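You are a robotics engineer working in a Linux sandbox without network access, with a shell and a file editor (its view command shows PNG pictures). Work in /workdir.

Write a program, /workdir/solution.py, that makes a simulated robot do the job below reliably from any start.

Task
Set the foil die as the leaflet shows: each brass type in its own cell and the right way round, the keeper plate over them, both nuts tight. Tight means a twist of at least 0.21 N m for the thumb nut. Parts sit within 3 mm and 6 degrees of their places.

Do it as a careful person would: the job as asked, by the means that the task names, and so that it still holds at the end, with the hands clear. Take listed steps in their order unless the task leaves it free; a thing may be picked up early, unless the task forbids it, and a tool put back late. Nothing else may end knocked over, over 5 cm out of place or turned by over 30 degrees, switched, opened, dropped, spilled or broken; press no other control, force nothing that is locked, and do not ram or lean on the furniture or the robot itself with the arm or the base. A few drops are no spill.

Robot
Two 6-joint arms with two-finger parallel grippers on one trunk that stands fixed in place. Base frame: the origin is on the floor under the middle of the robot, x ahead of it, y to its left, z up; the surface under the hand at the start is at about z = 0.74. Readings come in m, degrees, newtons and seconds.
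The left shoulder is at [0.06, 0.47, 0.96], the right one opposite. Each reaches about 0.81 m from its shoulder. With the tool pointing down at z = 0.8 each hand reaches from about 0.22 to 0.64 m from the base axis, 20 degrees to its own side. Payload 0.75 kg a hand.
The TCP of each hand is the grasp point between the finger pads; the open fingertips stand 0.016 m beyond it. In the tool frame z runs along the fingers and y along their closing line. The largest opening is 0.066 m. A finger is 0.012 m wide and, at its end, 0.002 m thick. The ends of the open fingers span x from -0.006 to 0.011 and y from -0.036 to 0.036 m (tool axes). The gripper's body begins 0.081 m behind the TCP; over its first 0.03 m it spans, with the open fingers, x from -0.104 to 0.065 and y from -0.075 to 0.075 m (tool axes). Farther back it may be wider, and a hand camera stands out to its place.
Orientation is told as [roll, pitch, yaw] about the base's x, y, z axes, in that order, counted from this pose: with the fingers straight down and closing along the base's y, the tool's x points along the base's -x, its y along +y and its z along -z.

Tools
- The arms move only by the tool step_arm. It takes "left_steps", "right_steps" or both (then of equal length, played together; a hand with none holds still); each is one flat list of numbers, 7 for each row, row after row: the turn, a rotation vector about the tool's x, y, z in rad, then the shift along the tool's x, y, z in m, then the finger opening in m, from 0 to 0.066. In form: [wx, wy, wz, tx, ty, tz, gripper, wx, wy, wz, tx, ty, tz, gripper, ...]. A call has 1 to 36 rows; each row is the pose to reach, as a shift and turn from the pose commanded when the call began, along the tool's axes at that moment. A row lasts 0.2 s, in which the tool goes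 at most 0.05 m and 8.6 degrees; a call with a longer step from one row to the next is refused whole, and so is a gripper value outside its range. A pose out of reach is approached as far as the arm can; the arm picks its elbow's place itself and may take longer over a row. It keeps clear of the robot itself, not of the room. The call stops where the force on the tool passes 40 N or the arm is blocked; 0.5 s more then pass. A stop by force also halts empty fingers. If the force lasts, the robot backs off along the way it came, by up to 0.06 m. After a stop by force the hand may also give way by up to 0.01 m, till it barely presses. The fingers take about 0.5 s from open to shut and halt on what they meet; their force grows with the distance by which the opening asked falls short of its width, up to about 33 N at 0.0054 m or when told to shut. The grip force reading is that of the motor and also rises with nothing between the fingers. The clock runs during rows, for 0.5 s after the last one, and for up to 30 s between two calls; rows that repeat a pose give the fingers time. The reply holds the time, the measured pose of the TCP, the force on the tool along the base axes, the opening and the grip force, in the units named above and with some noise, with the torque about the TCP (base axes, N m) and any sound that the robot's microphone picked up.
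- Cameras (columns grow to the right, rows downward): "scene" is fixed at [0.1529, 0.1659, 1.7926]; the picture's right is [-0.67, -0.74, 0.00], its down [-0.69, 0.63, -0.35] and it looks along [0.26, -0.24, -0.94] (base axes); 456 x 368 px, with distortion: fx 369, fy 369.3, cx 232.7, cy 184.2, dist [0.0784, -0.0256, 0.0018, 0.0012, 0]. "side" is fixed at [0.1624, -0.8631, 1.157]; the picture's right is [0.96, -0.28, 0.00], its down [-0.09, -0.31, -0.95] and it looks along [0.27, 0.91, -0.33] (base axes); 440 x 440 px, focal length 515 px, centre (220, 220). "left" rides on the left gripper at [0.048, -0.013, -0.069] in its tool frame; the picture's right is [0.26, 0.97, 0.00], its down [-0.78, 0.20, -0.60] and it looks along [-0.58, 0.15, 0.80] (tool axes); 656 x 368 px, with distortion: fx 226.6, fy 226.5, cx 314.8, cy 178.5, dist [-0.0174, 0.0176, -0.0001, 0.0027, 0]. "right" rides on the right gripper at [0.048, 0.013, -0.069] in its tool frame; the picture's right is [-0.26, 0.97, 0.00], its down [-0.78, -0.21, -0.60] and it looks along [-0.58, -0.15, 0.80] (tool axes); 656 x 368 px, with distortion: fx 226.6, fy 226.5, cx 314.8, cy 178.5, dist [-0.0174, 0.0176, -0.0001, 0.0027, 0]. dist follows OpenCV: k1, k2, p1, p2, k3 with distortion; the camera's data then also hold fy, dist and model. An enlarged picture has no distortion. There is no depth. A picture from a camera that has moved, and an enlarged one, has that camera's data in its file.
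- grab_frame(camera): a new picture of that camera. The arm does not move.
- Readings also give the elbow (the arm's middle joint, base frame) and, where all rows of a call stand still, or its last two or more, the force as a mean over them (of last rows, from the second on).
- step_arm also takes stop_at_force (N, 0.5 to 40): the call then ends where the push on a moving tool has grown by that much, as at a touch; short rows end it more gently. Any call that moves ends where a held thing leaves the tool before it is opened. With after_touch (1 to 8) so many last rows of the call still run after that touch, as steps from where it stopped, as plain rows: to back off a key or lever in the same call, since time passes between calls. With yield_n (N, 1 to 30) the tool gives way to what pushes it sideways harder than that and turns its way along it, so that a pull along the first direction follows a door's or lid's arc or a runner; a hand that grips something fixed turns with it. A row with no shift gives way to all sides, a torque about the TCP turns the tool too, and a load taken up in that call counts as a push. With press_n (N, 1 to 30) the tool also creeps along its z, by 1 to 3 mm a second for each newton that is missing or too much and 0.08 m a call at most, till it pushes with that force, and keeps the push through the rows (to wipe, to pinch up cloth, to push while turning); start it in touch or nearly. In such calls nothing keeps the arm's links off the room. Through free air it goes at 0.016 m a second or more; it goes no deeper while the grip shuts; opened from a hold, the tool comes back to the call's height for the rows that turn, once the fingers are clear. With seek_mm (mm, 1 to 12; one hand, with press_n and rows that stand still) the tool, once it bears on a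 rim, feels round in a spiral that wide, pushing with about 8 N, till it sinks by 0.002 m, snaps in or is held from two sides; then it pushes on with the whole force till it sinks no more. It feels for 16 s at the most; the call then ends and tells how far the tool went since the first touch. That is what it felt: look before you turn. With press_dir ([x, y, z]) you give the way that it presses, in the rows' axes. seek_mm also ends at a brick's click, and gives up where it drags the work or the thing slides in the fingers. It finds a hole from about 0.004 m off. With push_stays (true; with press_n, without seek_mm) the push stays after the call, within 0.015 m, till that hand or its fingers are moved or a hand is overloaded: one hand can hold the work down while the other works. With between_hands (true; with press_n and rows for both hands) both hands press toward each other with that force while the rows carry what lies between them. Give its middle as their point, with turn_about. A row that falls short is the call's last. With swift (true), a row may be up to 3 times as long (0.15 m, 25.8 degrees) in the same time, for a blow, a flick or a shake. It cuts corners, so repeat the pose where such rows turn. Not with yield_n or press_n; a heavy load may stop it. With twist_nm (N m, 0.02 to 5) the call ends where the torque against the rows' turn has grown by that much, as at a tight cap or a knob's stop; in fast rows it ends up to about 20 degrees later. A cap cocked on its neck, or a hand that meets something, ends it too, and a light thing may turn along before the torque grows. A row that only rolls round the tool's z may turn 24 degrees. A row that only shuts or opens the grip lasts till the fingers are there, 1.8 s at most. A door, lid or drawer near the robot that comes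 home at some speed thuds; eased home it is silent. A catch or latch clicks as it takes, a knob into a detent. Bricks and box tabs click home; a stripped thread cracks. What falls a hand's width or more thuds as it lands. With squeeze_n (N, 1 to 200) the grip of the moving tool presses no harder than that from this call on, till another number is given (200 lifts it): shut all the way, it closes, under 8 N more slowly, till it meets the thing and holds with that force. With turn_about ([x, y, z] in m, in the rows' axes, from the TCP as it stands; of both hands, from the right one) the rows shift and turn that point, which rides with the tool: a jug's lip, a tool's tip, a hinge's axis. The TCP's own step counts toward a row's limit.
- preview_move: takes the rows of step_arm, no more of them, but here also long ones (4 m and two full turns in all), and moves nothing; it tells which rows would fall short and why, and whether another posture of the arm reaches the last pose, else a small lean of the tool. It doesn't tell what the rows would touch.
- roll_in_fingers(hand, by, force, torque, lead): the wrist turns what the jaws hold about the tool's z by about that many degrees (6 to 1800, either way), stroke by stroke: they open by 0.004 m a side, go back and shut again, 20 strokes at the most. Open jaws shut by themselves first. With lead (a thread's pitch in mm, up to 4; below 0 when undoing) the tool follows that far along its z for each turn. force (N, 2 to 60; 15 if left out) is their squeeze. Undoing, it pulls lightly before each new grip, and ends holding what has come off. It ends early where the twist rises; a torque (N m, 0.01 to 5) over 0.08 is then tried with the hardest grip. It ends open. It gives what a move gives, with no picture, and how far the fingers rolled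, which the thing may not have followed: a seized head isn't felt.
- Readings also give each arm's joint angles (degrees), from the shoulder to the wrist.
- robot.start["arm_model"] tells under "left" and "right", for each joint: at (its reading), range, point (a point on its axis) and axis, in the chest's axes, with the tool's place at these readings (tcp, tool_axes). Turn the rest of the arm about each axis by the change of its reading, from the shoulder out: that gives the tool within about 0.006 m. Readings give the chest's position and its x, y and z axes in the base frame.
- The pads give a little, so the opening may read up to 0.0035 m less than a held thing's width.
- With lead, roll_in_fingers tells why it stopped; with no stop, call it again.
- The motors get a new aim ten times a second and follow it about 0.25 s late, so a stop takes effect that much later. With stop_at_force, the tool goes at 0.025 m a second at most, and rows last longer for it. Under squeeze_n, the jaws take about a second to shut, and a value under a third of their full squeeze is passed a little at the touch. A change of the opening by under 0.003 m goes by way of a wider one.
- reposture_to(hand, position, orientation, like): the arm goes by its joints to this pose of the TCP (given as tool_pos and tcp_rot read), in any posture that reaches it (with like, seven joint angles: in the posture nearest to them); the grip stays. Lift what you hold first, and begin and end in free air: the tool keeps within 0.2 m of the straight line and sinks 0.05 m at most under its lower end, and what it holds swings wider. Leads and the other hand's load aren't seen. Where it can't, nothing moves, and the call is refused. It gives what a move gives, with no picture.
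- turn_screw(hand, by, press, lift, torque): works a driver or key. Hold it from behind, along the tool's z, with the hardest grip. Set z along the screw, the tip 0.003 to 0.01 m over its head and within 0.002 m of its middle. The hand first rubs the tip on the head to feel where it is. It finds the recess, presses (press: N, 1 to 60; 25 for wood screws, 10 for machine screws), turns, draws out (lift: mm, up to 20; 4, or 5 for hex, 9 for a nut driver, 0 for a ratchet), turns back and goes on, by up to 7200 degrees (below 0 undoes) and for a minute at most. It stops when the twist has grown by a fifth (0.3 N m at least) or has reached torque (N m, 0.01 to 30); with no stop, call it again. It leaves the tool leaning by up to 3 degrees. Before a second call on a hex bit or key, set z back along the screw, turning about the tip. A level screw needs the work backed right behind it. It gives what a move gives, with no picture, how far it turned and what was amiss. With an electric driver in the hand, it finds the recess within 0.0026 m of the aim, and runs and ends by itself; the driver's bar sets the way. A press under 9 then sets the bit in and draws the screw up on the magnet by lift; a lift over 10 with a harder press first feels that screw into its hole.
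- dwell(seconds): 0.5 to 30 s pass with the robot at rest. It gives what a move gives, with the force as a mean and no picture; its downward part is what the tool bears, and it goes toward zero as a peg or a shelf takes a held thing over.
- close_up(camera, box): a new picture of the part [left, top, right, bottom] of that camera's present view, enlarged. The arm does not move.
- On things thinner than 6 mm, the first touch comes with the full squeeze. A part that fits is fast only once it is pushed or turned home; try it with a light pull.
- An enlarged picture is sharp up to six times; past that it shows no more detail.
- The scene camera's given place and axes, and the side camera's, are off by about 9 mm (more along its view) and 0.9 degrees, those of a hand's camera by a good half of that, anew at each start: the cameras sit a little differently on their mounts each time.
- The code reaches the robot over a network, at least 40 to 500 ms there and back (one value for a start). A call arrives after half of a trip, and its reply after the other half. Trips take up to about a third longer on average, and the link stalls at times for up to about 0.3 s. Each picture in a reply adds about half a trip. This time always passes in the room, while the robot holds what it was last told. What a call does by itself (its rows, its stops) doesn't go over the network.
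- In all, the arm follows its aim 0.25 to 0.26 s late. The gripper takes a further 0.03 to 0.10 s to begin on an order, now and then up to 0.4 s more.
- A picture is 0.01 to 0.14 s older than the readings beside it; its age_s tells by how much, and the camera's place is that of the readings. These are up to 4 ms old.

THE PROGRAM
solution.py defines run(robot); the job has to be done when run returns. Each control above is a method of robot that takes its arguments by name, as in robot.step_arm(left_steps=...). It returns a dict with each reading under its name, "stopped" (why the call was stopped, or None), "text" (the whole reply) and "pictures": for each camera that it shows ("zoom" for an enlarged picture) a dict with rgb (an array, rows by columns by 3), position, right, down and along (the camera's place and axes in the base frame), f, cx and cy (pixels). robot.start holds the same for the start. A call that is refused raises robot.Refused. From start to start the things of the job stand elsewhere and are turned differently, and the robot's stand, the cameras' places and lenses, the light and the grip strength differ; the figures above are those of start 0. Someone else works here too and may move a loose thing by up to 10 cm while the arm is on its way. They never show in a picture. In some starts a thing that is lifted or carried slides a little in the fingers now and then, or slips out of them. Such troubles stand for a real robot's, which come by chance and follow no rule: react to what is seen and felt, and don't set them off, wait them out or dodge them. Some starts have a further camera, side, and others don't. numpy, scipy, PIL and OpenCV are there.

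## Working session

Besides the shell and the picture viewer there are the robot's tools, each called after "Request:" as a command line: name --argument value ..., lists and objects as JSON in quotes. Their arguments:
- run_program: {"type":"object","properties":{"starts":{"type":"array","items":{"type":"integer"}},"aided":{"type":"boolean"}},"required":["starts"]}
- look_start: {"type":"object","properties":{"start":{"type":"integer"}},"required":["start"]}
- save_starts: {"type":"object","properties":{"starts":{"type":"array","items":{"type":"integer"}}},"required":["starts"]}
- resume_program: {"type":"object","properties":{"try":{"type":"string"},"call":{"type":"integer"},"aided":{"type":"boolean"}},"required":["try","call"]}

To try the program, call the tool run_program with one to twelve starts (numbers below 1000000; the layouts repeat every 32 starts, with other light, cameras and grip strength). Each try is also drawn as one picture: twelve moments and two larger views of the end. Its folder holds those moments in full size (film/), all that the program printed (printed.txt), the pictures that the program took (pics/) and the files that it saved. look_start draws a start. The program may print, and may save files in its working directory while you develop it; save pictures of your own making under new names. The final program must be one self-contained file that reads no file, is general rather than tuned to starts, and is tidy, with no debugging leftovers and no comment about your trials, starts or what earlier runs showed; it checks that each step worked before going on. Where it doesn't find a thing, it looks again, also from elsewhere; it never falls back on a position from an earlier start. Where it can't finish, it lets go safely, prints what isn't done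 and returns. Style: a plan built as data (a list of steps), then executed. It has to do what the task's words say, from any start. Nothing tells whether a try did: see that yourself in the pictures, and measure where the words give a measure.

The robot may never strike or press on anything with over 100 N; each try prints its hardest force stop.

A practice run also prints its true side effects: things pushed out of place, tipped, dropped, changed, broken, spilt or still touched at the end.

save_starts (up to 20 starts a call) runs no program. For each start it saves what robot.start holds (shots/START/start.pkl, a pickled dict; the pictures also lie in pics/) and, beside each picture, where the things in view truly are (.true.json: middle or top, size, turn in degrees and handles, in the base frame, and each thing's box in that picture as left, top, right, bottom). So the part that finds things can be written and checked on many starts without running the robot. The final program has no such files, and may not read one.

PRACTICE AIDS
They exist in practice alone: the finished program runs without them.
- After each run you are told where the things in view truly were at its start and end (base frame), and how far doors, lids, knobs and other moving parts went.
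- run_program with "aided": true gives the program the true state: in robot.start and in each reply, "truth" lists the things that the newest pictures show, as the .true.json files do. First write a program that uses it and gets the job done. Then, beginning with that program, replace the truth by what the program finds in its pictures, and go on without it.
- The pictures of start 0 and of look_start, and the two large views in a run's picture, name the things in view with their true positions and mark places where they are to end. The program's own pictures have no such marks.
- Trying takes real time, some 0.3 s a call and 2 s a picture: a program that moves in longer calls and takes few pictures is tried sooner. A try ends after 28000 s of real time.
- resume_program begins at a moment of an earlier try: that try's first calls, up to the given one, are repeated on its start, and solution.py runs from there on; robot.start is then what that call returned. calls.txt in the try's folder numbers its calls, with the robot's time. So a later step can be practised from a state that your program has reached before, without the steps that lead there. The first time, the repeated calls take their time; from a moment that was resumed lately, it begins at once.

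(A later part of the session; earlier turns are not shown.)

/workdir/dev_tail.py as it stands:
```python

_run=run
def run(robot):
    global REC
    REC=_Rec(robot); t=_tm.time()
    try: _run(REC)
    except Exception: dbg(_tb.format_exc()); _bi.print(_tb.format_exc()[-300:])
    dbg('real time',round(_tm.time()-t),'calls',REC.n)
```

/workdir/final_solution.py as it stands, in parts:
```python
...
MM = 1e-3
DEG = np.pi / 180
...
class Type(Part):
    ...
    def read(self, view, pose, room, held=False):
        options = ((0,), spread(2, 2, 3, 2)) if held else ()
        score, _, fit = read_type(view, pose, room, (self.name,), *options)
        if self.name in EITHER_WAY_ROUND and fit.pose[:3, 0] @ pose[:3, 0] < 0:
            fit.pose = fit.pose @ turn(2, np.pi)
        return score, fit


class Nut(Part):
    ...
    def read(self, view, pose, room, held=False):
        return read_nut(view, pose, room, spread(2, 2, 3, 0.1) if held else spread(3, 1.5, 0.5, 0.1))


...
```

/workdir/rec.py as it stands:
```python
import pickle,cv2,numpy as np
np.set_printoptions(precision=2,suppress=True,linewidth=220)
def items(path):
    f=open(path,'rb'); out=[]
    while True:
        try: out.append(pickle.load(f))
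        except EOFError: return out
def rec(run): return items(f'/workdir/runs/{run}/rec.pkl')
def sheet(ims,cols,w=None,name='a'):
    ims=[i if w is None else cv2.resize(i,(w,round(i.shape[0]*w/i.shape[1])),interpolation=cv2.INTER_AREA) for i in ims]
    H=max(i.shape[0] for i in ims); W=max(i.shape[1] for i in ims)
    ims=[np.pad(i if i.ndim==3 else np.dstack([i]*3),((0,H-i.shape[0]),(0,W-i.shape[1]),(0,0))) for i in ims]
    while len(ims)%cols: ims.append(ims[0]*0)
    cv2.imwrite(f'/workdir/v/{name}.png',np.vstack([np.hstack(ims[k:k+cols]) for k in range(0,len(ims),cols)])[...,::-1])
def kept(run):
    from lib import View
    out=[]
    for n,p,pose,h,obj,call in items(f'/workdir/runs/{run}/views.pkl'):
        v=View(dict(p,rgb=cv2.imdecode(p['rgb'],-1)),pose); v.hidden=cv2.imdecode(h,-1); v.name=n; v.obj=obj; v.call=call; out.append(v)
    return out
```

```bash
cd /workdir && cat final.py && ls src && head -20 src/$(ls src | head -1)
```

```text
"""final.py: builds final_solution.py from src without the dev calls, and lints it."""
import ast,glob,re,builtins,sys,collections
src=''.join(open(f).read() for f in sorted(glob.glob('/workdir/src/[0-9]*.py')))
out=[l for l in src.split('\n') if not re.match(r"\s*(dbg\(|keep\(|note\(|checkpoint\(|for view in views: keep\(|before = self\.q$)",l)]
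text='\n'.join(out).rstrip('\n')+'\n'
open('/workdir/final_solution.py','w').write(text)
tree=ast.parse(text)
for k,l in enumerate(text.split('\n'),1):
    if len(l)>120: print('long',k,len(l),l.strip()[:200])
    if l!=l.rstrip(): print('trailing',k)
names=collections.Counter(n.id for n in ast.walk(tree) if isinstance(n,ast.Name) and isinstance(n.ctx,ast.Load))
attrs=collections.Counter(n.attr for n in ast.walk(tree) if isinstance(n,ast.Attribute) and isinstance(n.ctx,ast.Load))
bound=set(dir(builtins))
for n in ast.walk(tree):
    if isinstance(n,ast.Name) and not isinstance(n.ctx,ast.Load): bound.add(n.id)
    elif isinstance(n,(ast.FunctionDef,ast.ClassDef)): bound.add(n.name)
    elif isinstance(n,ast.arg): bound.add(n.arg)
    elif isinstance(n,ast.alias): bound.add(n.asname or n.name)
    elif isinstance(n,ast.ExceptHandler) and n.name: bound.add(n.name)
print('undefined',[n for n in names if n not in bound])
for n in ast.walk(tree):
    if isinstance(n,(ast.FunctionDef,ast.ClassDef)) and not names[n.name] and not attrs[n.name] and n.name not in('run','__init__'): print('unused def',n.name)
    if isinstance(n,ast.Attribute) and isinstance(n.ctx,ast.Store) and not attrs[n.attr]: print('unused attr',n.attr)
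    if isinstance(n,ast.FunctionDef):
        loads={m.id for m in ast.walk(n) if isinstance(m,ast.Name) and isinstance(m.ctx,ast.Load)}
        for m in ast.walk(n):
            if isinstance(m,ast.Name) and isinstance(m.ctx,ast.Store) and m.id not in loads and m.id!='_': print('unused local',n.name,m.id)
            if isinstance(m,ast.arg) and m.arg not in loads and m.arg not in('self','_'): print('unused arg',n.name,m.arg)
for n in tree.body:
    if isinstance(n,ast.Assign):
        for m in ast.walk(n):
            if isinstance(m,ast.Name) and isinstance(m.ctx,ast.Store) and not names[m.id]: print('unused global',m.id)
print(len(out),'lines')
10_geometry.py
20_arm.py
30_view.py
40_die.py
45_type.py
47_keeper_nut.py
48_parts.py
50_calibration.py
60_bench.py
70_types.py
80_keeper.py
85_nuts.py
90_plan.py
import collections
import contextlib
import functools
import itertools

import cv2
import numpy as np
from numpy.linalg import inv, norm
from scipy.spatial.transform import Rotation

MM = 1e-3
DEG = np.pi / 180
UP = np.array([0.0, 0.0, 1.0])
TABLE = 0.74


class Trouble(Exception):
    """A step did not work."""
```

```bash
cd /workdir && python3 - <<'E'
p='src/10_geometry.py'
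s=open(p).read()
doc='''"""Sets the foil die: thirteen brass types into their cells, the keeper over them, and both thumb nuts tight.

The arms read their own poses poorly, so each is first calibrated on the empty die. Every part is then measured by a
hand's camera before it is gripped, in the fingers, and in its place. The plan is at the end of this file.
Lengths are in metres and angles in radians, unless MM or DEG stands beside them.
"""
'''
open(p,'w').write(doc+s)
E
python3 final.py && cp final_solution.py solution.py && python3 -c "import ast;ast.parse(open('/workdir/solution.py').read())" && grep -n "open(\|np.save\|imwrite\|truth\|dbg\|pickle" solution.py
```

```text
undefined []
unused arg die_model view
unused arg die_model pose
unused arg brassness red
unused arg finger_model pose
unused arg looks mirrored
2076 lines
```

Request:
run_program --starts '[134,135,136,137,138,139,140,141,142,143]' --aided false

```text
start 134: the program ran to its end; ended at 2148 s after 915 calls; force stops 0; side effects: none; picture: runs/049_start134/film.png
truly, at the start (base frame, m): letter b type middle [0.49, -0.258, 0.754], turned 140.0 degrees; letter r type middle [0.562, 0.12, 0.754], turned -100.0 degrees; letter i type middle [0.608, 0.241, 0.754], turned -110.0 degrees; letter m type middle [0.381, -0.354, 0.754], turned 121.0 degrees; letter c type middle [0.462, 0.162, 0.754], turned -52.0 degrees; letter a type middle [0.465, -0.366, 0.754], turned -78.0 degrees; letter s type middle [0.409, 0.194, 0.754], turned -42.0 degrees; letter k type middle [0.302, -0.174, 0.754], turned 13.0 degrees; diamond type middle [0.36, 0.242, 0.754], turned -35.0 degrees; letter n type middle [0.613, -0.229, 0.754], turned -72.0 degrees; letter o type middle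 [0.472, 0.236, 0.754], turned -93.0 degrees; figure eight type middle [0.419, -0.289, 0.754], turned -94.0 degrees; diamond type middle [0.57, 0.184, 0.754], turned -99.0 degrees; keeper plate middle [0.648, -0.06, 0.761], turned -93.0 degrees; thumb nut middle [0.691, 0.194, 0.75], turned -160.0 degrees; thumb nut middle [0.583, -0.372, 0.75], turned -54.0 degrees
truly, at the end (base frame, m): letter b type middle [0.506, -0.12, 0.764], turned -90.0 degrees; letter r type middle [0.506, -0.1, 0.764], turned -90.0 degrees; letter i type middle [0.506, -0.08, 0.764], turned -90.0 degrees; letter m type middle [0.506, -0.061, 0.764], turned -90.0 degrees; letter c type middle [0.506, -0.04, 0.764], turned -90.0 degrees; letter a type middle [0.506, -0.021, 0.764], turned -90.0 degrees; letter s type middle [0.506, -0.001, 0.764], turned -90.0 degrees; letter k type middle [0.506, 0.02, 0.764], turned -90.0 degrees; diamond type middle [0.444, -0.09, 0.764], turned -90.0 degrees; letter n type middle [0.444, -0.07, 0.764], turned -90.0 degrees; letter o type middle [0.444, -0.05, 0.764], turned -90.0 degrees; figure eight type middle [0.444, -0.03, 0.764], turned -90.0 degrees; diamond type middle [0.444, -0.01, 0.764], turned -90.0 degrees; keeper plate middle [0.476, -0.049, 0.765], turned -90.0 degrees; thumb nut middle [0.475, 0.071, 0.772], turned 71.0 degrees; thumb nut middle [0.475, -0.171, 0.772], turned -63.0 degrees
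The die is set.

start 135: the program ran to its end; ended at 1376 s after 487 calls; force stops 0; side effects: none; picture: runs/049_start135/film.png
truly, at the start (base frame, m): letter b type middle [0.551, -0.323, 0.754], turned 99.0 degrees; letter r type middle [0.492, 0.108, 0.754], turned -111.0 degrees; letter i type middle [0.688, 0.252, 0.754], turned -173.0 degrees; letter m type middle [0.316, -0.348, 0.754], turned 40.0 degrees; letter c type middle [0.391, 0.092, 0.754], turned -52.0 degrees; letter a type middle [0.473, -0.38, 0.754], turned -82.0 degrees; letter s type middle [0.575, 0.294, 0.754], turned 74.0 degrees; letter k type middle [0.441, -0.339, 0.754], turned -73.0 degrees; diamond type middle [0.349, 0.204, 0.754], turned -90.0 degrees; letter n type middle [0.617, -0.3, 0.754], turned -135.0 degrees; letter o type middle [0.559, 0.174, 0.754], turned -62.0 degrees; figure eight type middle [0.616, -0.371, 0.754], turned -63.0 degrees; diamond type middle [0.581, 0.101, 0.754], turned -139.0 degrees; keeper plate middle [0.642, -0.09, 0.761], turned -89.0 degrees; thumb nut middle [0.694, 0.136, 0.75], turned -119.0 degrees; thumb nut middle [0.668, -0.336, 0.75], turned -34.0 degrees
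truly, at the end (base frame, m): letter b type middle [0.505, -0.171, 0.764], turned -90.0 degrees; letter r type middle [0.506, -0.15, 0.764], turned -90.0 degrees; letter i type middle [0.506, -0.13, 0.764], turned 90.0 degrees; letter m type middle [0.506, -0.11, 0.764], turned -90.0 degrees; letter c type middle [0.391, 0.092, 0.754], turned -52.0 degrees; letter a type middle [0.479, -0.261, 0.748], turned -159.0 degrees; letter s type middle [0.506, -0.05, 0.764], turned -90.0 degrees; letter k type middle [0.506, -0.031, 0.764], turned -90.0 degrees; diamond type middle [0.349, 0.204, 0.754], turned -90.0 degrees; letter n type middle [0.617, -0.3, 0.754], turned -135.0 degrees; letter o type middle [0.559, 0.174, 0.754], turned -62.0 degrees; figure eight type middle [0.616, -0.371, 0.754], turned -63.0 degrees; diamond type middle [0.581, 0.101, 0.754], turned -139.0 degrees; keeper plate middle [0.642, -0.09, 0.761], turned -89.0 degrees; thumb nut middle [0.694, 0.136, 0.75], turned -119.0 degrees; thumb nut middle [0.668, -0.336, 0.75], turned -34.0 degrees
set the A in cell 3: the right arm was stopped
set the A in cell 3: the fingers find no room by the A
set the A in cell 3: the fingers find no room by the A
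set the A in cell 3: the fingers find no room by the A
set the A in cell 3: the fingers find no room by the A
set the A in cell 3: the fingers find no room by the A
set the A in cell 3: the fingers find no room by the A
Not done: set the A in cell 3; set the C in cell 4; set the diamond in cell 9; set the 8 in cell 10; set the o in cell 11; set the N in cell 12; set the diamond in cell 13; check the types; lay the keeper; start the left nut; start the right nut; tighten the left nut; tighten the right nut; check the types under the keeper; clear the hands

start 136: the program ran to its end; ended at 2097 s after 859 calls; force stops 0; side effects: none; picture: runs/049_start136/film.png
truly, at the start (base frame, m): letter b type middle [0.525, -0.213, 0.754], turned -18.0 degrees; letter r type middle [0.463, 0.23, 0.754], turned 89.0 degrees; letter i type middle [0.598, 0.253, 0.754], turned 99.0 degrees; letter m type middle [0.359, -0.295, 0.754], turned 6.0 degrees; letter c type middle [0.359, 0.148, 0.754], turned -126.0 degrees; letter a type middle [0.447, -0.311, 0.754], turned -104.0 degrees; letter s type middle [0.456, 0.328, 0.754], turned 19.0 degrees; letter k type middle [0.336, -0.163, 0.754], turned 85.0 degrees; diamond type middle [0.293, 0.257, 0.754], turned -172.0 degrees; letter n type middle [0.637, -0.182, 0.754], turned -5.0 degrees; letter o type middle [0.54, 0.307, 0.754], turned -121.0 degrees; figure eight type middle [0.516, -0.3, 0.754], turned -10.0 degrees; diamond type middle [0.575, 0.203, 0.754], turned 76.0 degrees; keeper plate middle [0.622, 0.0, 0.761], turned -90.0 degrees; thumb nut middle [0.646, 0.206, 0.75], turned 67.0 degrees; thumb nut middle [0.605, -0.32, 0.75], turned -37.0 degrees
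truly, at the end (base frame, m): letter b type middle [0.506, -0.071, 0.764], turned -90.0 degrees; letter r type middle [0.506, -0.051, 0.764], turned -90.0 degrees; letter i type middle [0.506, -0.03, 0.764], turned 90.0 degrees; letter m type middle [0.506, -0.01, 0.764], turned -90.0 degrees; letter c type middle [0.506, 0.01, 0.764], turned -90.0 degrees; letter a type middle [0.506, 0.03, 0.764], turned -90.0 degrees; letter s type middle [0.506, 0.049, 0.764], turned -90.0 degrees; letter k type middle [0.506, 0.069, 0.764], turned -90.0 degrees; diamond type middle [0.444, -0.041, 0.764], turned 90.0 degrees; letter n type middle [0.444, -0.02, 0.764], turned 90.0 degrees; letter o type middle [0.444, -0.001, 0.764], turned 90.0 degrees; figure eight type middle [0.444, 0.02, 0.764], turned -90.0 degrees; diamond type middle [0.444, 0.039, 0.764], turned 90.0 degrees; keeper plate middle [0.476, 0.0, 0.765], turned -90.0 degrees; thumb nut middle [0.475, 0.121, 0.772], turned -11.0 degrees; thumb nut middle [0.475, -0.121, 0.772], turned -55.0 degrees
The die is set.

start 137: the program ran to its end; ended at 2156 s after 913 calls; force stops 0; side effects: none; picture: runs/049_start137/film.png
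truly, at the start (base frame, m): letter b type middle [0.563, -0.292, 0.754], turned -146.0 degrees; letter r type middle [0.452, 0.153, 0.754], turned -35.0 degrees; letter i type middle [0.629, 0.139, 0.754], turned 118.0 degrees; letter m type middle [0.513, -0.346, 0.754], turned -25.0 degrees; letter c type middle [0.397, 0.173, 0.754], turned -157.0 degrees; letter a type middle [0.395, -0.461, 0.754], turned -96.0 degrees; letter s type middle [0.66, 0.23, 0.754], turned -147.0 degrees; letter k type middle [0.256, -0.148, 0.754], turned -75.0 degrees; diamond type middle [0.531, 0.256, 0.754], turned 177.0 degrees; letter n type middle [0.514, -0.244, 0.754], turned -55.0 degrees; letter o type middle [0.442, 0.229, 0.754], turned 127.0 degrees; figure eight type middle [0.415, -0.245, 0.754], turned -112.0 degrees; diamond type middle [0.521, 0.144, 0.754], turned -28.0 degrees; keeper plate middle [0.62, -0.043, 0.761], turned -89.0 degrees; thumb nut middle [0.687, 0.142, 0.75], turned 107.0 degrees; thumb nut middle [0.646, -0.222, 0.75], turned -91.0 degrees
truly, at the end (base frame, m): letter b type middle [0.506, -0.12, 0.764], turned -90.0 degrees; letter r type middle [0.506, -0.1, 0.764], turned -90.0 degrees; letter i type middle [0.506, -0.08, 0.764], turned 91.0 degrees; letter m type middle [0.506, -0.06, 0.764], turned -90.0 degrees; letter c type middle [0.506, -0.04, 0.764], turned -90.0 degrees; letter a type middle [0.506, -0.02, 0.764], turned -90.0 degrees; letter s type middle [0.506, 0.0, 0.764], turned -90.0 degrees; letter k type middle [0.506, 0.02, 0.764], turned -90.0 degrees; diamond type middle [0.444, -0.09, 0.764], turned 91.0 degrees; letter n type middle [0.444, -0.07, 0.764], turned 91.0 degrees; letter o type middle [0.444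, -0.05, 0.764], turned 91.0 degrees; figure eight type middle [0.444, -0.03, 0.764], turned -89.0 degrees; diamond type middle [0.444, -0.01, 0.764], turned -90.0 degrees; keeper plate middle [0.476, -0.049, 0.765], turned -90.0 degrees; thumb nut middle [0.475, 0.071, 0.772], turned 132.0 degrees; thumb nut middle [0.475, -0.171, 0.772], turned -111.0 degrees
The die is set.

start 138: the program ran to its end; ended at 2358 s after 894 calls; force stops 0; side effects: none; picture: runs/049_start138/film.png
truly, at the start (base frame, m): letter b type middle [0.516, -0.273, 0.754], turned 139.0 degrees; letter r type middle [0.374, 0.026, 0.754], turned 63.0 degrees; letter i type middle [0.622, 0.307, 0.754], turned 93.0 degrees; letter m type middle [0.309, -0.236, 0.754], turned 11.0 degrees; letter c type middle [0.341, 0.175, 0.754], turned -179.0 degrees; letter a type middle [0.516, -0.417, 0.754], turned -176.0 degrees; letter s type middle [0.604, 0.197, 0.754], turned -87.0 degrees; letter k type middle [0.34, -0.15, 0.754], turned -4.0 degrees; diamond type middle [0.501, 0.19, 0.754], turned 126.0 degrees; letter n type middle [0.489, -0.323, 0.754], turned -77.0 degrees; letter o type middle [0.454, 0.302, 0.754], turned -127.0 degrees; figure eight type middle [0.434, -0.273, 0.754], turned -124.0 degrees; diamond type middle [0.578, 0.134, 0.754], turned -12.0 degrees; keeper plate middle [0.618, -0.083, 0.761], turned -94.0 degrees; thumb nut middle [0.668, 0.095, 0.75], turned -87.0 degrees; thumb nut middle [0.573, -0.301, 0.75], turned 103.0 degrees
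truly, at the end (base frame, m): letter b type middle [0.506, -0.12, 0.764], turned -90.0 degrees; letter r type middle [0.506, -0.1, 0.764], turned -90.0 degrees; letter i type middle [0.506, -0.08, 0.764], turned 90.0 degrees; letter m type middle [0.506, -0.06, 0.764], turned -90.0 degrees; letter c type middle [0.506, -0.04, 0.764], turned -90.0 degrees; letter a type middle [0.506, -0.02, 0.764], turned -90.0 degrees; letter s type middle [0.506, 0.0, 0.764], turned -90.0 degrees; letter k type middle [0.506, 0.02, 0.764], turned -90.0 degrees; diamond type middle [0.444, -0.01, 0.764], turned 90.0 degrees; letter n type middle [0.444, -0.07, 0.764], turned -90.0 degrees; letter o type middle [0.444, -0.05, 0.764], turned 90.0 degrees; figure eight type middle [0.444, -0.03, 0.764], turned -90.0 degrees; diamond type middle [0.444, -0.09, 0.764], turned -90.0 degrees; keeper plate middle [0.476, -0.049, 0.765], turned -90.0 degrees; thumb nut middle [0.475, 0.071, 0.772], turned -55.0 degrees; thumb nut middle [0.475, -0.171, 0.772], turned 105.0 degrees
set the A in cell 3: the A is not where it was
The die is set.

start 139: the program ran to its end; ended at 2082 s after 900 calls; force stops 0; side effects: none; picture: runs/049_start139/film.png
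truly, at the start (base frame, m): letter b type middle [0.458, -0.322, 0.754], turned 108.0 degrees; letter r type middle [0.428, 0.216, 0.754], turned 97.0 degrees; letter i type middle [0.608, 0.191, 0.754], turned -77.0 degrees; letter m type middle [0.343, -0.229, 0.754], turned -74.0 degrees; letter c type middle [0.414, 0.137, 0.754], turned -171.0 degrees; letter a type middle [0.654, -0.349, 0.754], turned 52.0 degrees; letter s type middle [0.608, 0.227, 0.754], turned -84.0 degrees; letter k type middle [0.428, -0.254, 0.754], turned -147.0 degrees; diamond type middle [0.369, 0.204, 0.754], turned -39.0 degrees; letter n type middle [0.565, -0.26, 0.754], turned 144.0 degrees; letter o type middle [0.48, 0.202, 0.754], turned -82.0 degrees; figure eight type middle [0.446, -0.382, 0.754], turned 50.0 degrees; diamond type middle [0.547, 0.132, 0.754], turned -4.0 degrees; keeper plate middle [0.635, -0.073, 0.761], turned -92.0 degrees; thumb nut middle [0.67, 0.111, 0.75], turned -73.0 degrees; thumb nut middle [0.583, -0.349, 0.75], turned 72.0 degrees
truly, at the end (base frame, m): letter b type middle [0.506, -0.12, 0.764], turned -90.0 degrees; letter r type middle [0.506, -0.1, 0.764], turned -90.0 degrees; letter i type middle [0.506, -0.08, 0.764], turned -89.0 degrees; letter m type middle [0.506, -0.06, 0.764], turned -90.0 degrees; letter c type middle [0.506, -0.04, 0.764], turned -90.0 degrees; letter a type middle [0.506, -0.02, 0.764], turned -90.0 degrees; letter s type middle [0.506, 0.0, 0.764], turned -90.0 degrees; letter k type middle [0.506, 0.02, 0.764], turned -90.0 degrees; diamond type middle [0.444, -0.09, 0.764], turned -90.0 degrees; letter n type middle [0.444, -0.071, 0.764], turned -90.0 degrees; letter o type middle [0.444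, -0.051, 0.764], turned -90.0 degrees; figure eight type middle [0.444, -0.03, 0.764], turned -90.0 degrees; diamond type middle [0.444, -0.01, 0.764], turned -90.0 degrees; keeper plate middle [0.475, -0.049, 0.765], turned -90.0 degrees; thumb nut middle [0.475, 0.071, 0.772], turned -34.0 degrees; thumb nut middle [0.475, -0.171, 0.772], turned 60.0 degrees
The die is set.

start 140: the program ran to its end; ended at 2365 s after 943 calls; force stops 0; side effects: none; picture: runs/049_start140/film.png
truly, at the start (base frame, m): letter b type middle [0.441, -0.315, 0.754], turned -67.0 degrees; letter r type middle [0.572, 0.059, 0.754], turned 19.0 degrees; letter i type middle [0.521, 0.212, 0.754], turned -108.0 degrees; letter m type middle [0.513, -0.368, 0.754], turned 178.0 degrees; letter c type middle [0.348, 0.041, 0.754], turned -85.0 degrees; letter a type middle [0.478, -0.527, 0.754], turned -22.0 degrees; letter s type middle [0.418, 0.275, 0.754], turned -168.0 degrees; letter k type middle [0.342, -0.215, 0.754], turned -80.0 degrees; diamond type middle [0.413, 0.136, 0.754], turned -70.0 degrees; letter n type middle [0.51, -0.317, 0.754], turned 100.0 degrees; letter o type middle [0.5, 0.132, 0.754], turned -105.0 degrees; figure eight type middle [0.634, -0.389, 0.754], turned 73.0 degrees; diamond type middle [0.598, 0.131, 0.754], turned -117.0 degrees; keeper plate middle [0.655, -0.115, 0.761], turned -92.0 degrees; thumb nut middle [0.617, 0.192, 0.75], turned -75.0 degrees; thumb nut middle [0.677, -0.338, 0.75], turned -171.0 degrees
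truly, at the end (base frame, m): letter b type middle [0.506, -0.17, 0.764], turned -90.0 degrees; letter r type middle [0.506, -0.15, 0.764], turned -90.0 degrees; letter i type middle [0.506, -0.13, 0.764], turned -90.0 degrees; letter m type middle [0.506, -0.11, 0.764], turned -90.0 degrees; letter c type middle [0.506, -0.09, 0.764], turned -90.0 degrees; letter a type middle [0.506, -0.07, 0.764], turned -90.0 degrees; letter s type middle [0.506, -0.05, 0.764], turned -91.0 degrees; letter k type middle [0.506, -0.03, 0.764], turned -90.0 degrees; diamond type middle [0.444, -0.06, 0.764], turned -90.0 degrees; letter n type middle [0.444, -0.12, 0.764], turned 90.0 degrees; letter o type middle [0.444, -0.1, 0.764], turned -90.0 degrees; figure eight type middle [0.444, -0.08, 0.764], turned -90.0 degrees; diamond type middle [0.444, -0.14, 0.764], turned -90.0 degrees; keeper plate middle [0.476, -0.099, 0.765], turned -90.0 degrees; thumb nut middle [0.475, 0.021, 0.772], turned -129.0 degrees; thumb nut middle [0.475, -0.221, 0.772], turned 179.0 degrees
The die is set.

start 141: the program ran to its end; ended at 2292 s after 966 calls; force stops 0; side effects: none; picture: runs/049_start141/film.png
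truly, at the start (base frame, m): letter b type middle [0.478, -0.29, 0.754], turned 140.0 degrees; letter r type middle [0.515, 0.111, 0.754], turned -153.0 degrees; letter i type middle [0.661, 0.256, 0.754], turned -117.0 degrees; letter m type middle [0.252, -0.26, 0.754], turned 167.0 degrees; letter c type middle [0.283, 0.047, 0.754], turned 96.0 degrees; letter a type middle [0.578, -0.351, 0.754], turned -175.0 degrees; letter s type middle [0.374, 0.341, 0.754], turned 68.0 degrees; letter k type middle [0.409, -0.299, 0.754], turned -90.0 degrees; diamond type middle [0.266, 0.13, 0.754], turned 144.0 degrees; letter n type middle [0.537, -0.302, 0.754], turned 14.0 degrees; letter o type middle [0.435, 0.102, 0.754], turned -87.0 degrees; figure eight type middle [0.422, -0.352, 0.754], turned -15.0 degrees; diamond type middle [0.578, 0.148, 0.754], turned -122.0 degrees; keeper plate middle [0.619, -0.063, 0.761], turned -84.0 degrees; thumb nut middle [0.615, 0.194, 0.75], turned -96.0 degrees; thumb nut middle [0.654, -0.268, 0.75], turned 0.0 degrees
truly, at the end (base frame, m): letter b type middle [0.506, -0.17, 0.764], turned -90.0 degrees; letter r type middle [0.506, -0.15, 0.764], turned -90.0 degrees; letter i type middle [0.506, -0.13, 0.764], turned -90.0 degrees; letter m type middle [0.506, -0.11, 0.764], turned -90.0 degrees; letter c type middle [0.506, -0.09, 0.764], turned -90.0 degrees; letter a type middle [0.506, -0.07, 0.764], turned -90.0 degrees; letter s type middle [0.506, -0.05, 0.764], turned -90.0 degrees; letter k type middle [0.506, -0.03, 0.764], turned -90.0 degrees; diamond type middle [0.444, -0.14, 0.764], turned 90.0 degrees; letter n type middle [0.444, -0.12, 0.764], turned 90.0 degrees; letter o type middle [0.444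, -0.1, 0.764], turned -91.0 degrees; figure eight type middle [0.444, -0.08, 0.764], turned -90.0 degrees; diamond type middle [0.444, -0.06, 0.764], turned -90.0 degrees; keeper plate middle [0.475, -0.099, 0.765], turned -90.0 degrees; thumb nut middle [0.475, 0.021, 0.772], turned -67.0 degrees; thumb nut middle [0.475, -0.221, 0.772], turned -11.0 degrees
The die is set.

start 142: the program ran to its end; ended at 2140 s after 951 calls; force stops 0; side effects: none; picture: runs/049_start142/film.png
truly, at the start (base frame, m): letter b type middle [0.468, -0.299, 0.754], turned -153.0 degrees; letter r type middle [0.423, 0.135, 0.754], turned -132.0 degrees; letter i type middle [0.637, 0.169, 0.754], turned -94.0 degrees; letter m type middle [0.244, -0.257, 0.754], turned 3.0 degrees; letter c type middle [0.265, 0.043, 0.754], turned 168.0 degrees; letter a type middle [0.449, -0.369, 0.754], turned 178.0 degrees; letter s type middle [0.519, 0.279, 0.754], turned 133.0 degrees; letter k type middle [0.359, -0.238, 0.754], turned 16.0 degrees; diamond type middle [0.48, 0.15, 0.754], turned 69.0 degrees; letter n type middle [0.533, -0.296, 0.754], turned -103.0 degrees; letter o type middle [0.371, 0.081, 0.754], turned 61.0 degrees; figure eight type middle [0.491, -0.397, 0.754], turned -105.0 degrees; diamond type middle [0.619, 0.133, 0.754], turned -77.0 degrees; keeper plate middle [0.627, -0.099, 0.761], turned -80.0 degrees; thumb nut middle [0.553, 0.123, 0.75], turned -123.0 degrees; thumb nut middle [0.688, -0.286, 0.75], turned 85.0 degrees
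truly, at the end (base frame, m): letter b type middle [0.506, -0.17, 0.764], turned -90.0 degrees; letter r type middle [0.506, -0.15, 0.764], turned -90.0 degrees; letter i type middle [0.506, -0.13, 0.764], turned -90.0 degrees; letter m type middle [0.506, -0.11, 0.764], turned -90.0 degrees; letter c type middle [0.506, -0.09, 0.764], turned -90.0 degrees; letter a type middle [0.506, -0.07, 0.764], turned -90.0 degrees; letter s type middle [0.506, -0.05, 0.764], turned -90.0 degrees; letter k type middle [0.506, -0.031, 0.764], turned -90.0 degrees; diamond type middle [0.444, -0.06, 0.764], turned 90.0 degrees; letter n type middle [0.444, -0.12, 0.764], turned -90.0 degrees; letter o type middle [0.444, -0.1, 0.764], turned 90.0 degrees; figure eight type middle [0.444, -0.08, 0.764], turned -90.0 degrees; diamond type middle [0.444, -0.14, 0.764], turned -90.0 degrees; keeper plate middle [0.475, -0.1, 0.765], turned -90.0 degrees; thumb nut middle [0.475, 0.021, 0.772], turned 96.0 degrees; thumb nut middle [0.475, -0.221, 0.772], turned 42.0 degrees
start the right nut: beyond the right arm's reach
The die is set.

start 143: the program ran to its end; ended at 2461 s after 1011 calls; force stops 0; side effects: none; picture: runs/049_start143/film.png
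truly, at the start (base frame, m): letter b type middle [0.55, -0.336, 0.754], turned 88.0 degrees; letter r type middle [0.391, 0.14, 0.754], turned -87.0 degrees; letter i type middle [0.597, 0.207, 0.754], turned -73.0 degrees; letter m type middle [0.339, -0.282, 0.754], turned 74.0 degrees; letter c type middle [0.312, 0.004, 0.754], turned -47.0 degrees; letter a type middle [0.381, -0.437, 0.754], turned -74.0 degrees; letter s type middle [0.354, 0.234, 0.754], turned 106.0 degrees; letter k type middle [0.494, -0.344, 0.754], turned 150.0 degrees; diamond type middle [0.498, 0.101, 0.754], turned -45.0 degrees; letter n type middle [0.613, -0.274, 0.754], turned 85.0 degrees; letter o type middle [0.46, 0.199, 0.754], turned -65.0 degrees; figure eight type middle [0.542, -0.396, 0.754], turned -80.0 degrees; diamond type middle [0.62, 0.142, 0.754], turned -53.0 degrees; keeper plate middle [0.618, -0.095, 0.761], turned -87.0 degrees; thumb nut middle [0.628, 0.088, 0.75], turned -57.0 degrees; thumb nut middle [0.666, -0.387, 0.75], turned -34.0 degrees
truly, at the end (base frame, m): letter b type middle [0.506, -0.17, 0.764], turned -90.0 degrees; letter r type middle [0.506, -0.15, 0.764], turned -90.0 degrees; letter i type middle [0.506, -0.13, 0.764], turned -90.0 degrees; letter m type middle [0.506, -0.11, 0.764], turned -90.0 degrees; letter c type middle [0.506, -0.09, 0.764], turned -90.0 degrees; letter a type middle [0.506, -0.07, 0.764], turned -90.0 degrees; letter s type middle [0.506, -0.05, 0.764], turned -90.0 degrees; letter k type middle [0.506, -0.03, 0.764], turned -90.0 degrees; diamond type middle [0.444, -0.06, 0.764], turned -90.0 degrees; letter n type middle [0.444, -0.12, 0.764], turned 90.0 degrees; letter o type middle [0.444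, -0.1, 0.764], turned 90.0 degrees; figure eight type middle [0.444, -0.08, 0.764], turned -90.0 degrees; diamond type middle [0.444, -0.14, 0.764], turned 90.0 degrees; keeper plate middle [0.475, -0.099, 0.765], turned -90.0 degrees; thumb nut middle [0.475, 0.021, 0.772], turned -109.0 degrees; thumb nut middle [0.475, -0.221, 0.772], turned -34.0 degrees
set the o in cell 11: something is in the way of the o
set the diamond in cell 13: the right arm was stopped
The die is set.
```

```bash
cd /workdir && ls runs/049_start135 && ls runs/049_start135/pics | tail -30 && tail -60 runs/049_start135/calls.txt | cut -c1-220
```

```text
calls.txt
film
film.png
pics
printed.txt
solution.py
514_zoom.json
514_zoom.png
515_zoom.json
515_zoom.png
516_zoom.json
516_zoom.png
517_zoom.json
517_zoom.png
518_zoom.json
518_zoom.png
519_zoom.json
519_zoom.png
520_zoom.json
520_zoom.png
521_zoom.json
521_zoom.png
522_zoom.json
522_zoom.png
525_zoom.json
525_zoom.png
528_zoom.json
528_zoom.png
530_zoom.json
530_zoom.png
532_zoom.json
532_zoom.png
535_zoom.json
535_zoom.png
538_zoom.json
538_zoom.png
428 1179.6 s close_up
429 1180.1 s close_up
430 1180.5 s close_up
431 1180.8 s close_up
432 1181.3 s close_up
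433 1181.9 s close_up
434 1182.3 s close_up
435 1182.8 s close_up
436 1183.2 s close_up
437 1191.8 s step_arm
438 1194.6 s step_arm
439 1194.8 s close_up
440 1200.2 s step_arm
441 1200.4 s close_up
442 1206.0 s step_arm
443 1206.2 s close_up
444 1215.3 s step_arm
445 1215.5 s close_up
446 1223.8 s step_arm
447 1225.3 s step_arm
448 1225.5 s close_up
449 1233.6 s step_arm
450 1236.3 s step_arm
451 1236.5 s close_up
452 1268.1 s step_arm
453 1269.1 s reposture_to
454 1277.0 s step_arm
455 1277.9 s step_arm
456 1278.2 s close_up
457 1278.5 s close_up
458 1278.9 s close_up
459 1279.3 s close_up
460 1279.7 s close_up
461 1280.1 s close_up
462 1280.5 s close_up
463 1280.8 s close_up
464 1281.2 s close_up
465 1281.6 s close_up
466 1282.1 s close_up
467 1282.5 s close_up
468 1282.9 s close_up
469 1291.2 s step_arm
470 1293.9 s step_arm
471 1294.1 s close_up
472 1299.6 s step_arm
473 1299.8 s close_up
474 1305.2 s step_arm
475 1305.4 s close_up
476 1313.4 s step_arm
477 1313.6 s close_up
478 1321.7 s step_arm
479 1323.3 s step_arm
480 1323.5 s close_up
481 1331.5 s step_arm
482 1334.5 s step_arm
483 1334.7 s close_up
484 1366.3 s step_arm
485 1367.3 s reposture_to
486 1375.2 s step_arm
487 1376.1 s step_arm
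```

View /workdir/runs/049_start135/film.png

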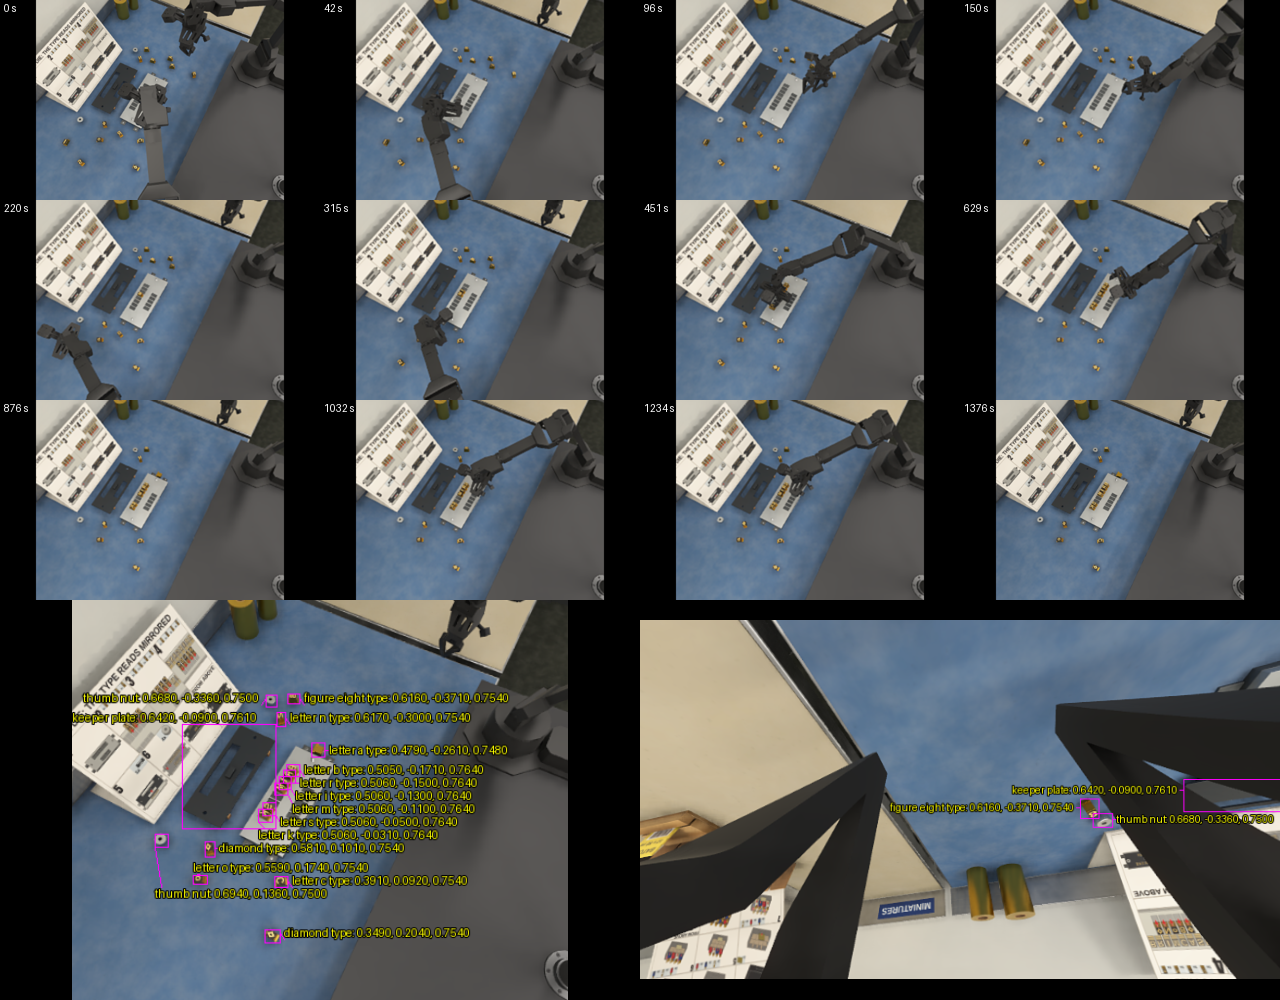

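```bash
cd /workdir && python3 - <<'E'
import cv2,numpy as np
ims=[cv2.imread(f'runs/049_start135/pics/{n}_zoom.png') for n in (525,528,530,532,535,538)]
ims=[cv2.resize(i,(656,368)) for i in ims]
cv2.imwrite('/tmp/a.png',np.vstack([np.hstack(ims[k:k+2]) for k in (0,2,4)]))
E
sed -n 268,330p runs/049_start135/calls.txt | cut -c1-120 | tr '\n' ';'; cat e21.py; cat build.py
```

```text
268 671.6 s close_up;269 676.5 s step_arm;270 676.7 s close_up;271 684.7 s step_arm;272 686.2 s step_arm;273 686.4 s close_up;274 695.0 s step_arm;275 695.2 s close_up;276 699.9 s step_arm;277 700.1 s close_up;278 708.1 s step_arm;279 709.0 s step_arm;280 709.2 s close_up;281 718.5 s step_arm;282 718.7 s close_up;283 723.7 s step_arm;284 723.9 s close_up;285 732.0 s step_arm;286 733.4 s step_arm;287 733.6 s close_up;288 741.6 s step_arm;289 741.8 s close_up;290 747.7 s step_arm;291 747.9 s close_up;292 754.9 s step_arm;293 755.1 s close_up;294 760.9 s step_arm;295 761.1 s close_up;296 767.5 s step_arm;297 767.7 s close_up;298 775.8 s step_arm;299 777.2 s step_arm;300 777.4 s close_up;301 784.0 s step_arm;302 784.2 s close_up;303 790.8 s step_arm;304 791.0 s close_up;305 796.7 s step_arm;306 796.9 s close_up;307 803.0 s step_arm;308 803.2 s close_up;309 809.5 s step_arm;310 809.6 s close_up;311 817.7 s step_arm;312 818.6 s step_arm;313 818.8 s close_up;314 824.5 s step_arm;315 824.7 s close_up;316 828.7 s step_arm;317 828.9 s close_up;318 834.4 s step_arm;319 834.5 s close_up;320 866.8 s step_arm;321 867.7 s reposture_to;322 875.7 s step_arm;323 878.0 s step_arm;324 878.3 s close_up;325 878.6 s close_up;326 879.1 s close_up;327 879.5 s close_up;328 879.9 s close_up;329 880.3 s close_up;330 880.7 s close_up;CASES={1929:('044_start114',742,None,'start the right nut',3),554:('044_start116',221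,None,'set the B in cell 8',2),1940:('044_start119',729,None,'lay the keeper',1)}
def run(robot):
    t=robot.start['time']; run,call,first,title,n=CASES[min(CASES,key=lambda k:abs(k-t))]
    job=restore(Job,run,call,first)
    checkpoint(job,(run,t))
    job.recover()
    plan=job.work(); k=[s.title for s in plan].index(title)
    print('left',[s.title for s in job.execute(plan[k:k+n])])
import glob,sys
src=''.join(open(f).read() for f in sorted(glob.glob('/workdir/src/[0-9]*.py')))
open('/workdir/lib.py','w').write(src)
if len(sys.argv)>1:
    open('/workdir/solution.py','w').write(src+open('/workdir/dev_head.py').read()+open(sys.argv[1]).read()+open('/workdir/dev_tail.py').read())
```

View /tmp/a.png

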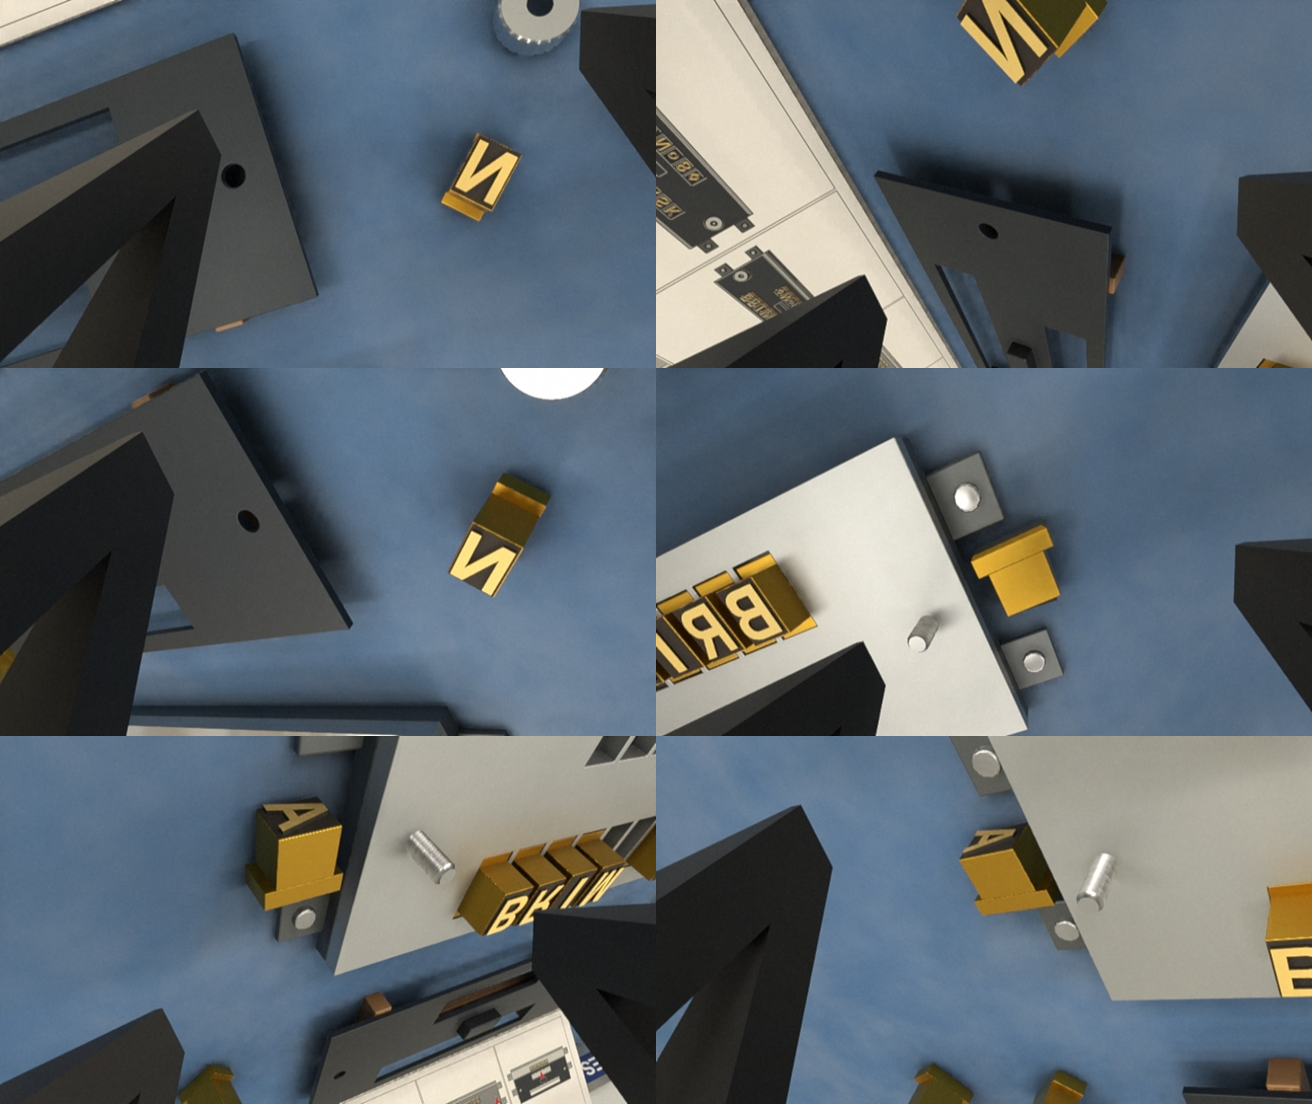

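```bash
cd /workdir && python3 build.py && cat dev_head.py | head -80 && cat dev_tail.py && cat stress.py && cat st.py | head -40
```

```text
import pickle as _pk, time as _tm, traceback as _tb, builtins as _bi
_LOG=open('log.txt','w',buffering=1)
def dbg(*a): _bi.print(*a,file=_LOG)
def mmdeg(m): return (to_twist(m)*np.repeat([1000,1/DEG],3)).round(1)
_VF=open('views.pkl','wb'); _NF=open('notes.pkl','wb')
def keep(name,v,pose=None):
    _pk.dump((name,dict(rgb=cv2.imencode('.png',v.rgb)[1],f=v.f,cx=v.centre[0],cy=v.centre[1]),v.pose,cv2.imencode('.png',v.hidden)[1],pose,REC.n),_VF); _VF.flush(); return v
def note(*a): _pk.dump((REC.n,)+a,_NF); _NF.flush()
class _P(_pk.Pickler):
    def persistent_id(s,o):
        if o is REC: return 'robot'
        if isinstance(o,type) and o.__name__ in globals() and globals()[o.__name__] is o: return 'cls:'+o.__name__
class _U(_pk.Unpickler):
    def persistent_load(s,p): return REC if p=='robot' else globals()[p[4:]]
def checkpoint(job,label):
    dbg('== call',REC.n,label,'t',REC.t,'real',round(_tm.time()-REC.t0))
    with open(f'state_{REC.n}.pkl','wb') as f: _P(f).dump((job.__dict__,REC.n))
def restore(cls,run,call,first=None):
    """state of an earlier run; `first` is the whole try that holds robot.start"""
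    REC.start=_pk.load(open(f'/workdir/runs/{run}/rec.pkl','rb'))[2] if first is None else _pk.load(open(f'/workdir/runs/{first}/rec.pkl','rb'))[2]
    d,REC.n=_U(open(f'/workdir/runs/{run}/state_{call}.pkl','rb')).load()
    job=cls(REC); arms=job.arms; job.__dict__.update(d)
    for a,b in zip(arms,job.arms):
        for k,v in a.__dict__.items(): b.__dict__.setdefault(k,v)
    return job
np.set_printoptions(precision=2,suppress=True,linewidth=220)
class _Rec:
    def __init__(s,r): s._r=r; s.start=r.start; s.Refused=r.Refused; s.n=0; s.t=0; s.t0=_tm.time(); s.f=open('rec.pkl','wb'); _pk.dump(('start',{},r.start),s.f)
    def __getattr__(s,n):
        def call(**k):
            r=getattr(s._r,n)(**k); s.n+=1; s.t=r.get('time',s.t)
            q=dict(r); q['pictures']={c:dict(p,rgb=None) for c,p in r.get('pictures',{}).items()}
            _pk.dump((n,k,q),s.f); s.f.flush()
            if r.get('stopped'): dbg('  #%d STOPPED'%s.n,n,r['stopped'])
            for l in r['text'].split('\n'):
                if 'reach' in l or 'sound' in l.lower() or 'heard' in l or 'microph' in l: dbg('  #%d'%s.n,l)
            return r
        return call
def side_look(name,points,margin):
    if 'side' not in REC.start['pictures']: return
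    p=REC.start['pictures']['side']; pose=camera_pose(p)
    keep(name,View(REC.close_up(camera='side',box=View(p,pose).box_round(points,margin))['pictures']['zoom'],pose))

_run=run
def run(robot):
    global REC
    REC=_Rec(robot); t=_tm.time()
    try: _run(REC)
    except Exception: dbg(_tb.format_exc()); _bi.print(_tb.format_exc()[-300:])
    dbg('real time',round(_tm.time()-t),'calls',REC.n)

_rng=np.random.default_rng(int(_tm.time()*1000)%100000)
_timer=[None]; _dropped={}
_lift=Handling.lift
def lift(self,arm):
    p=self.load; k=id(p); _timer[0]=None
    chance={Type:.25,Nut:.75,Keeper:.5}[type(p)]*.45**_dropped.get(k,0)
    if _dropped.get(k,0)<2 and _rng.random()<chance: _timer[0]=[1.3+_rng.uniform(0,1)**1.3*7,self]
    _dropped[k]=_dropped.get(k,0)+1
    _lift(self,arm)
Handling.lift=lift
_send=Arm.send
def send(self,aims,**o):
    t=_timer[0]
    if t is None or t[1].load is None or self.opening: return _send(self,aims,**o)
    if t[0]>.2*len(aims):
        t[0]-=.2*len(aims)+.5; return _send(self,aims,**o)
    k=max(1,int(t[0]/.2)); _timer[0]=None
    _send(self,list(aims[:k]))
    self.opening=self.reading('opening')+.012; _send(self,[self.aim]*3)
    dbg('DROP',t[1].load.name,'call',REC.n,self.tool()[:3,3]*1000)
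    self.opening=0; _send(self,[self.aim]*3)
    self.reply=dict(self.reply,stopped='dropped')
Arm.send=send
import pickle,lib,numpy as np
from rec import *
class FakeRobot: pass
def state(run,call,first=None):
    r=FakeRobot(); r.start=pickle.load(open(f'/workdir/runs/{first or run}/rec.pkl','rb'))[2]
    class U(pickle.Unpickler):
        def persistent_load(s,p): return r if p=='robot' else getattr(lib,p[4:])
    d,n=U(open(f'/workdir/runs/{run}/state_{call}.pkl','rb')).load()
    j=lib.Job(r); arms=j.arms; j.__dict__.update(d)
    for a,b in zip(arms,j.arms):
        for k,v in a.__dict__.items(): b.__dict__.setdefault(k,v)
    return j
def mmdeg(m): return (lib.to_twist(m)*np.repeat([1000,1/lib.DEG],3)).round(1)
lib.mmdeg=mmdeg; lib.dbg=print; lib.keep=lambda *a:None; lib.note=lambda *a:None
```

```bash
cd /workdir && cat runs/049_start135/pics/532_zoom.json; ls *.py | tr '\n' ' '
```

```text
{"position": [0.5243, -0.2895, 0.9399], "right": [-0.3661, -0.9292, -0.0497], "down": [-0.8084, 0.2911, 0.5117], "along": [-0.461, 0.2275, -0.8577], "f": 457.5, "cx": 354.2, "cy": 364.5, "age_s": 0.041}build.py dc.py dev_head.py dev_tail.py devlib.py e1.py e10.py e11.py e12.py e13.py e14.py e15.py e16.py e17.py e18.py e19.py e2.py e20.py e21.py e3.py e3_.py e4.py e5.py e6.py e7.py e8.py e9.py ed.py exp.py final.py final_solution.py kin.py kv.py lib.py lib2.py m1.py m10.py m11.py m12.py m2.py m3.py m4.py m5.py m6.py m7.py m8.py m9.py meas.py nf.py nv.py ov.py p1.py rec.py slips.py solution.py st.py stats.py stress.py sv.py t1.py t10.py t11.py t12.py t13.py t14.py t15.py t16.py t17.py t18.py t19.py t2.py t20.py t21.py t22.py t23.py t24.py t25.py t26.py t27.py t28.py t29.py t3.py t30.py t4.py t5.py t6.py t7.py t8.py t9.py tq.py tr.py vis.py whole.py 
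```

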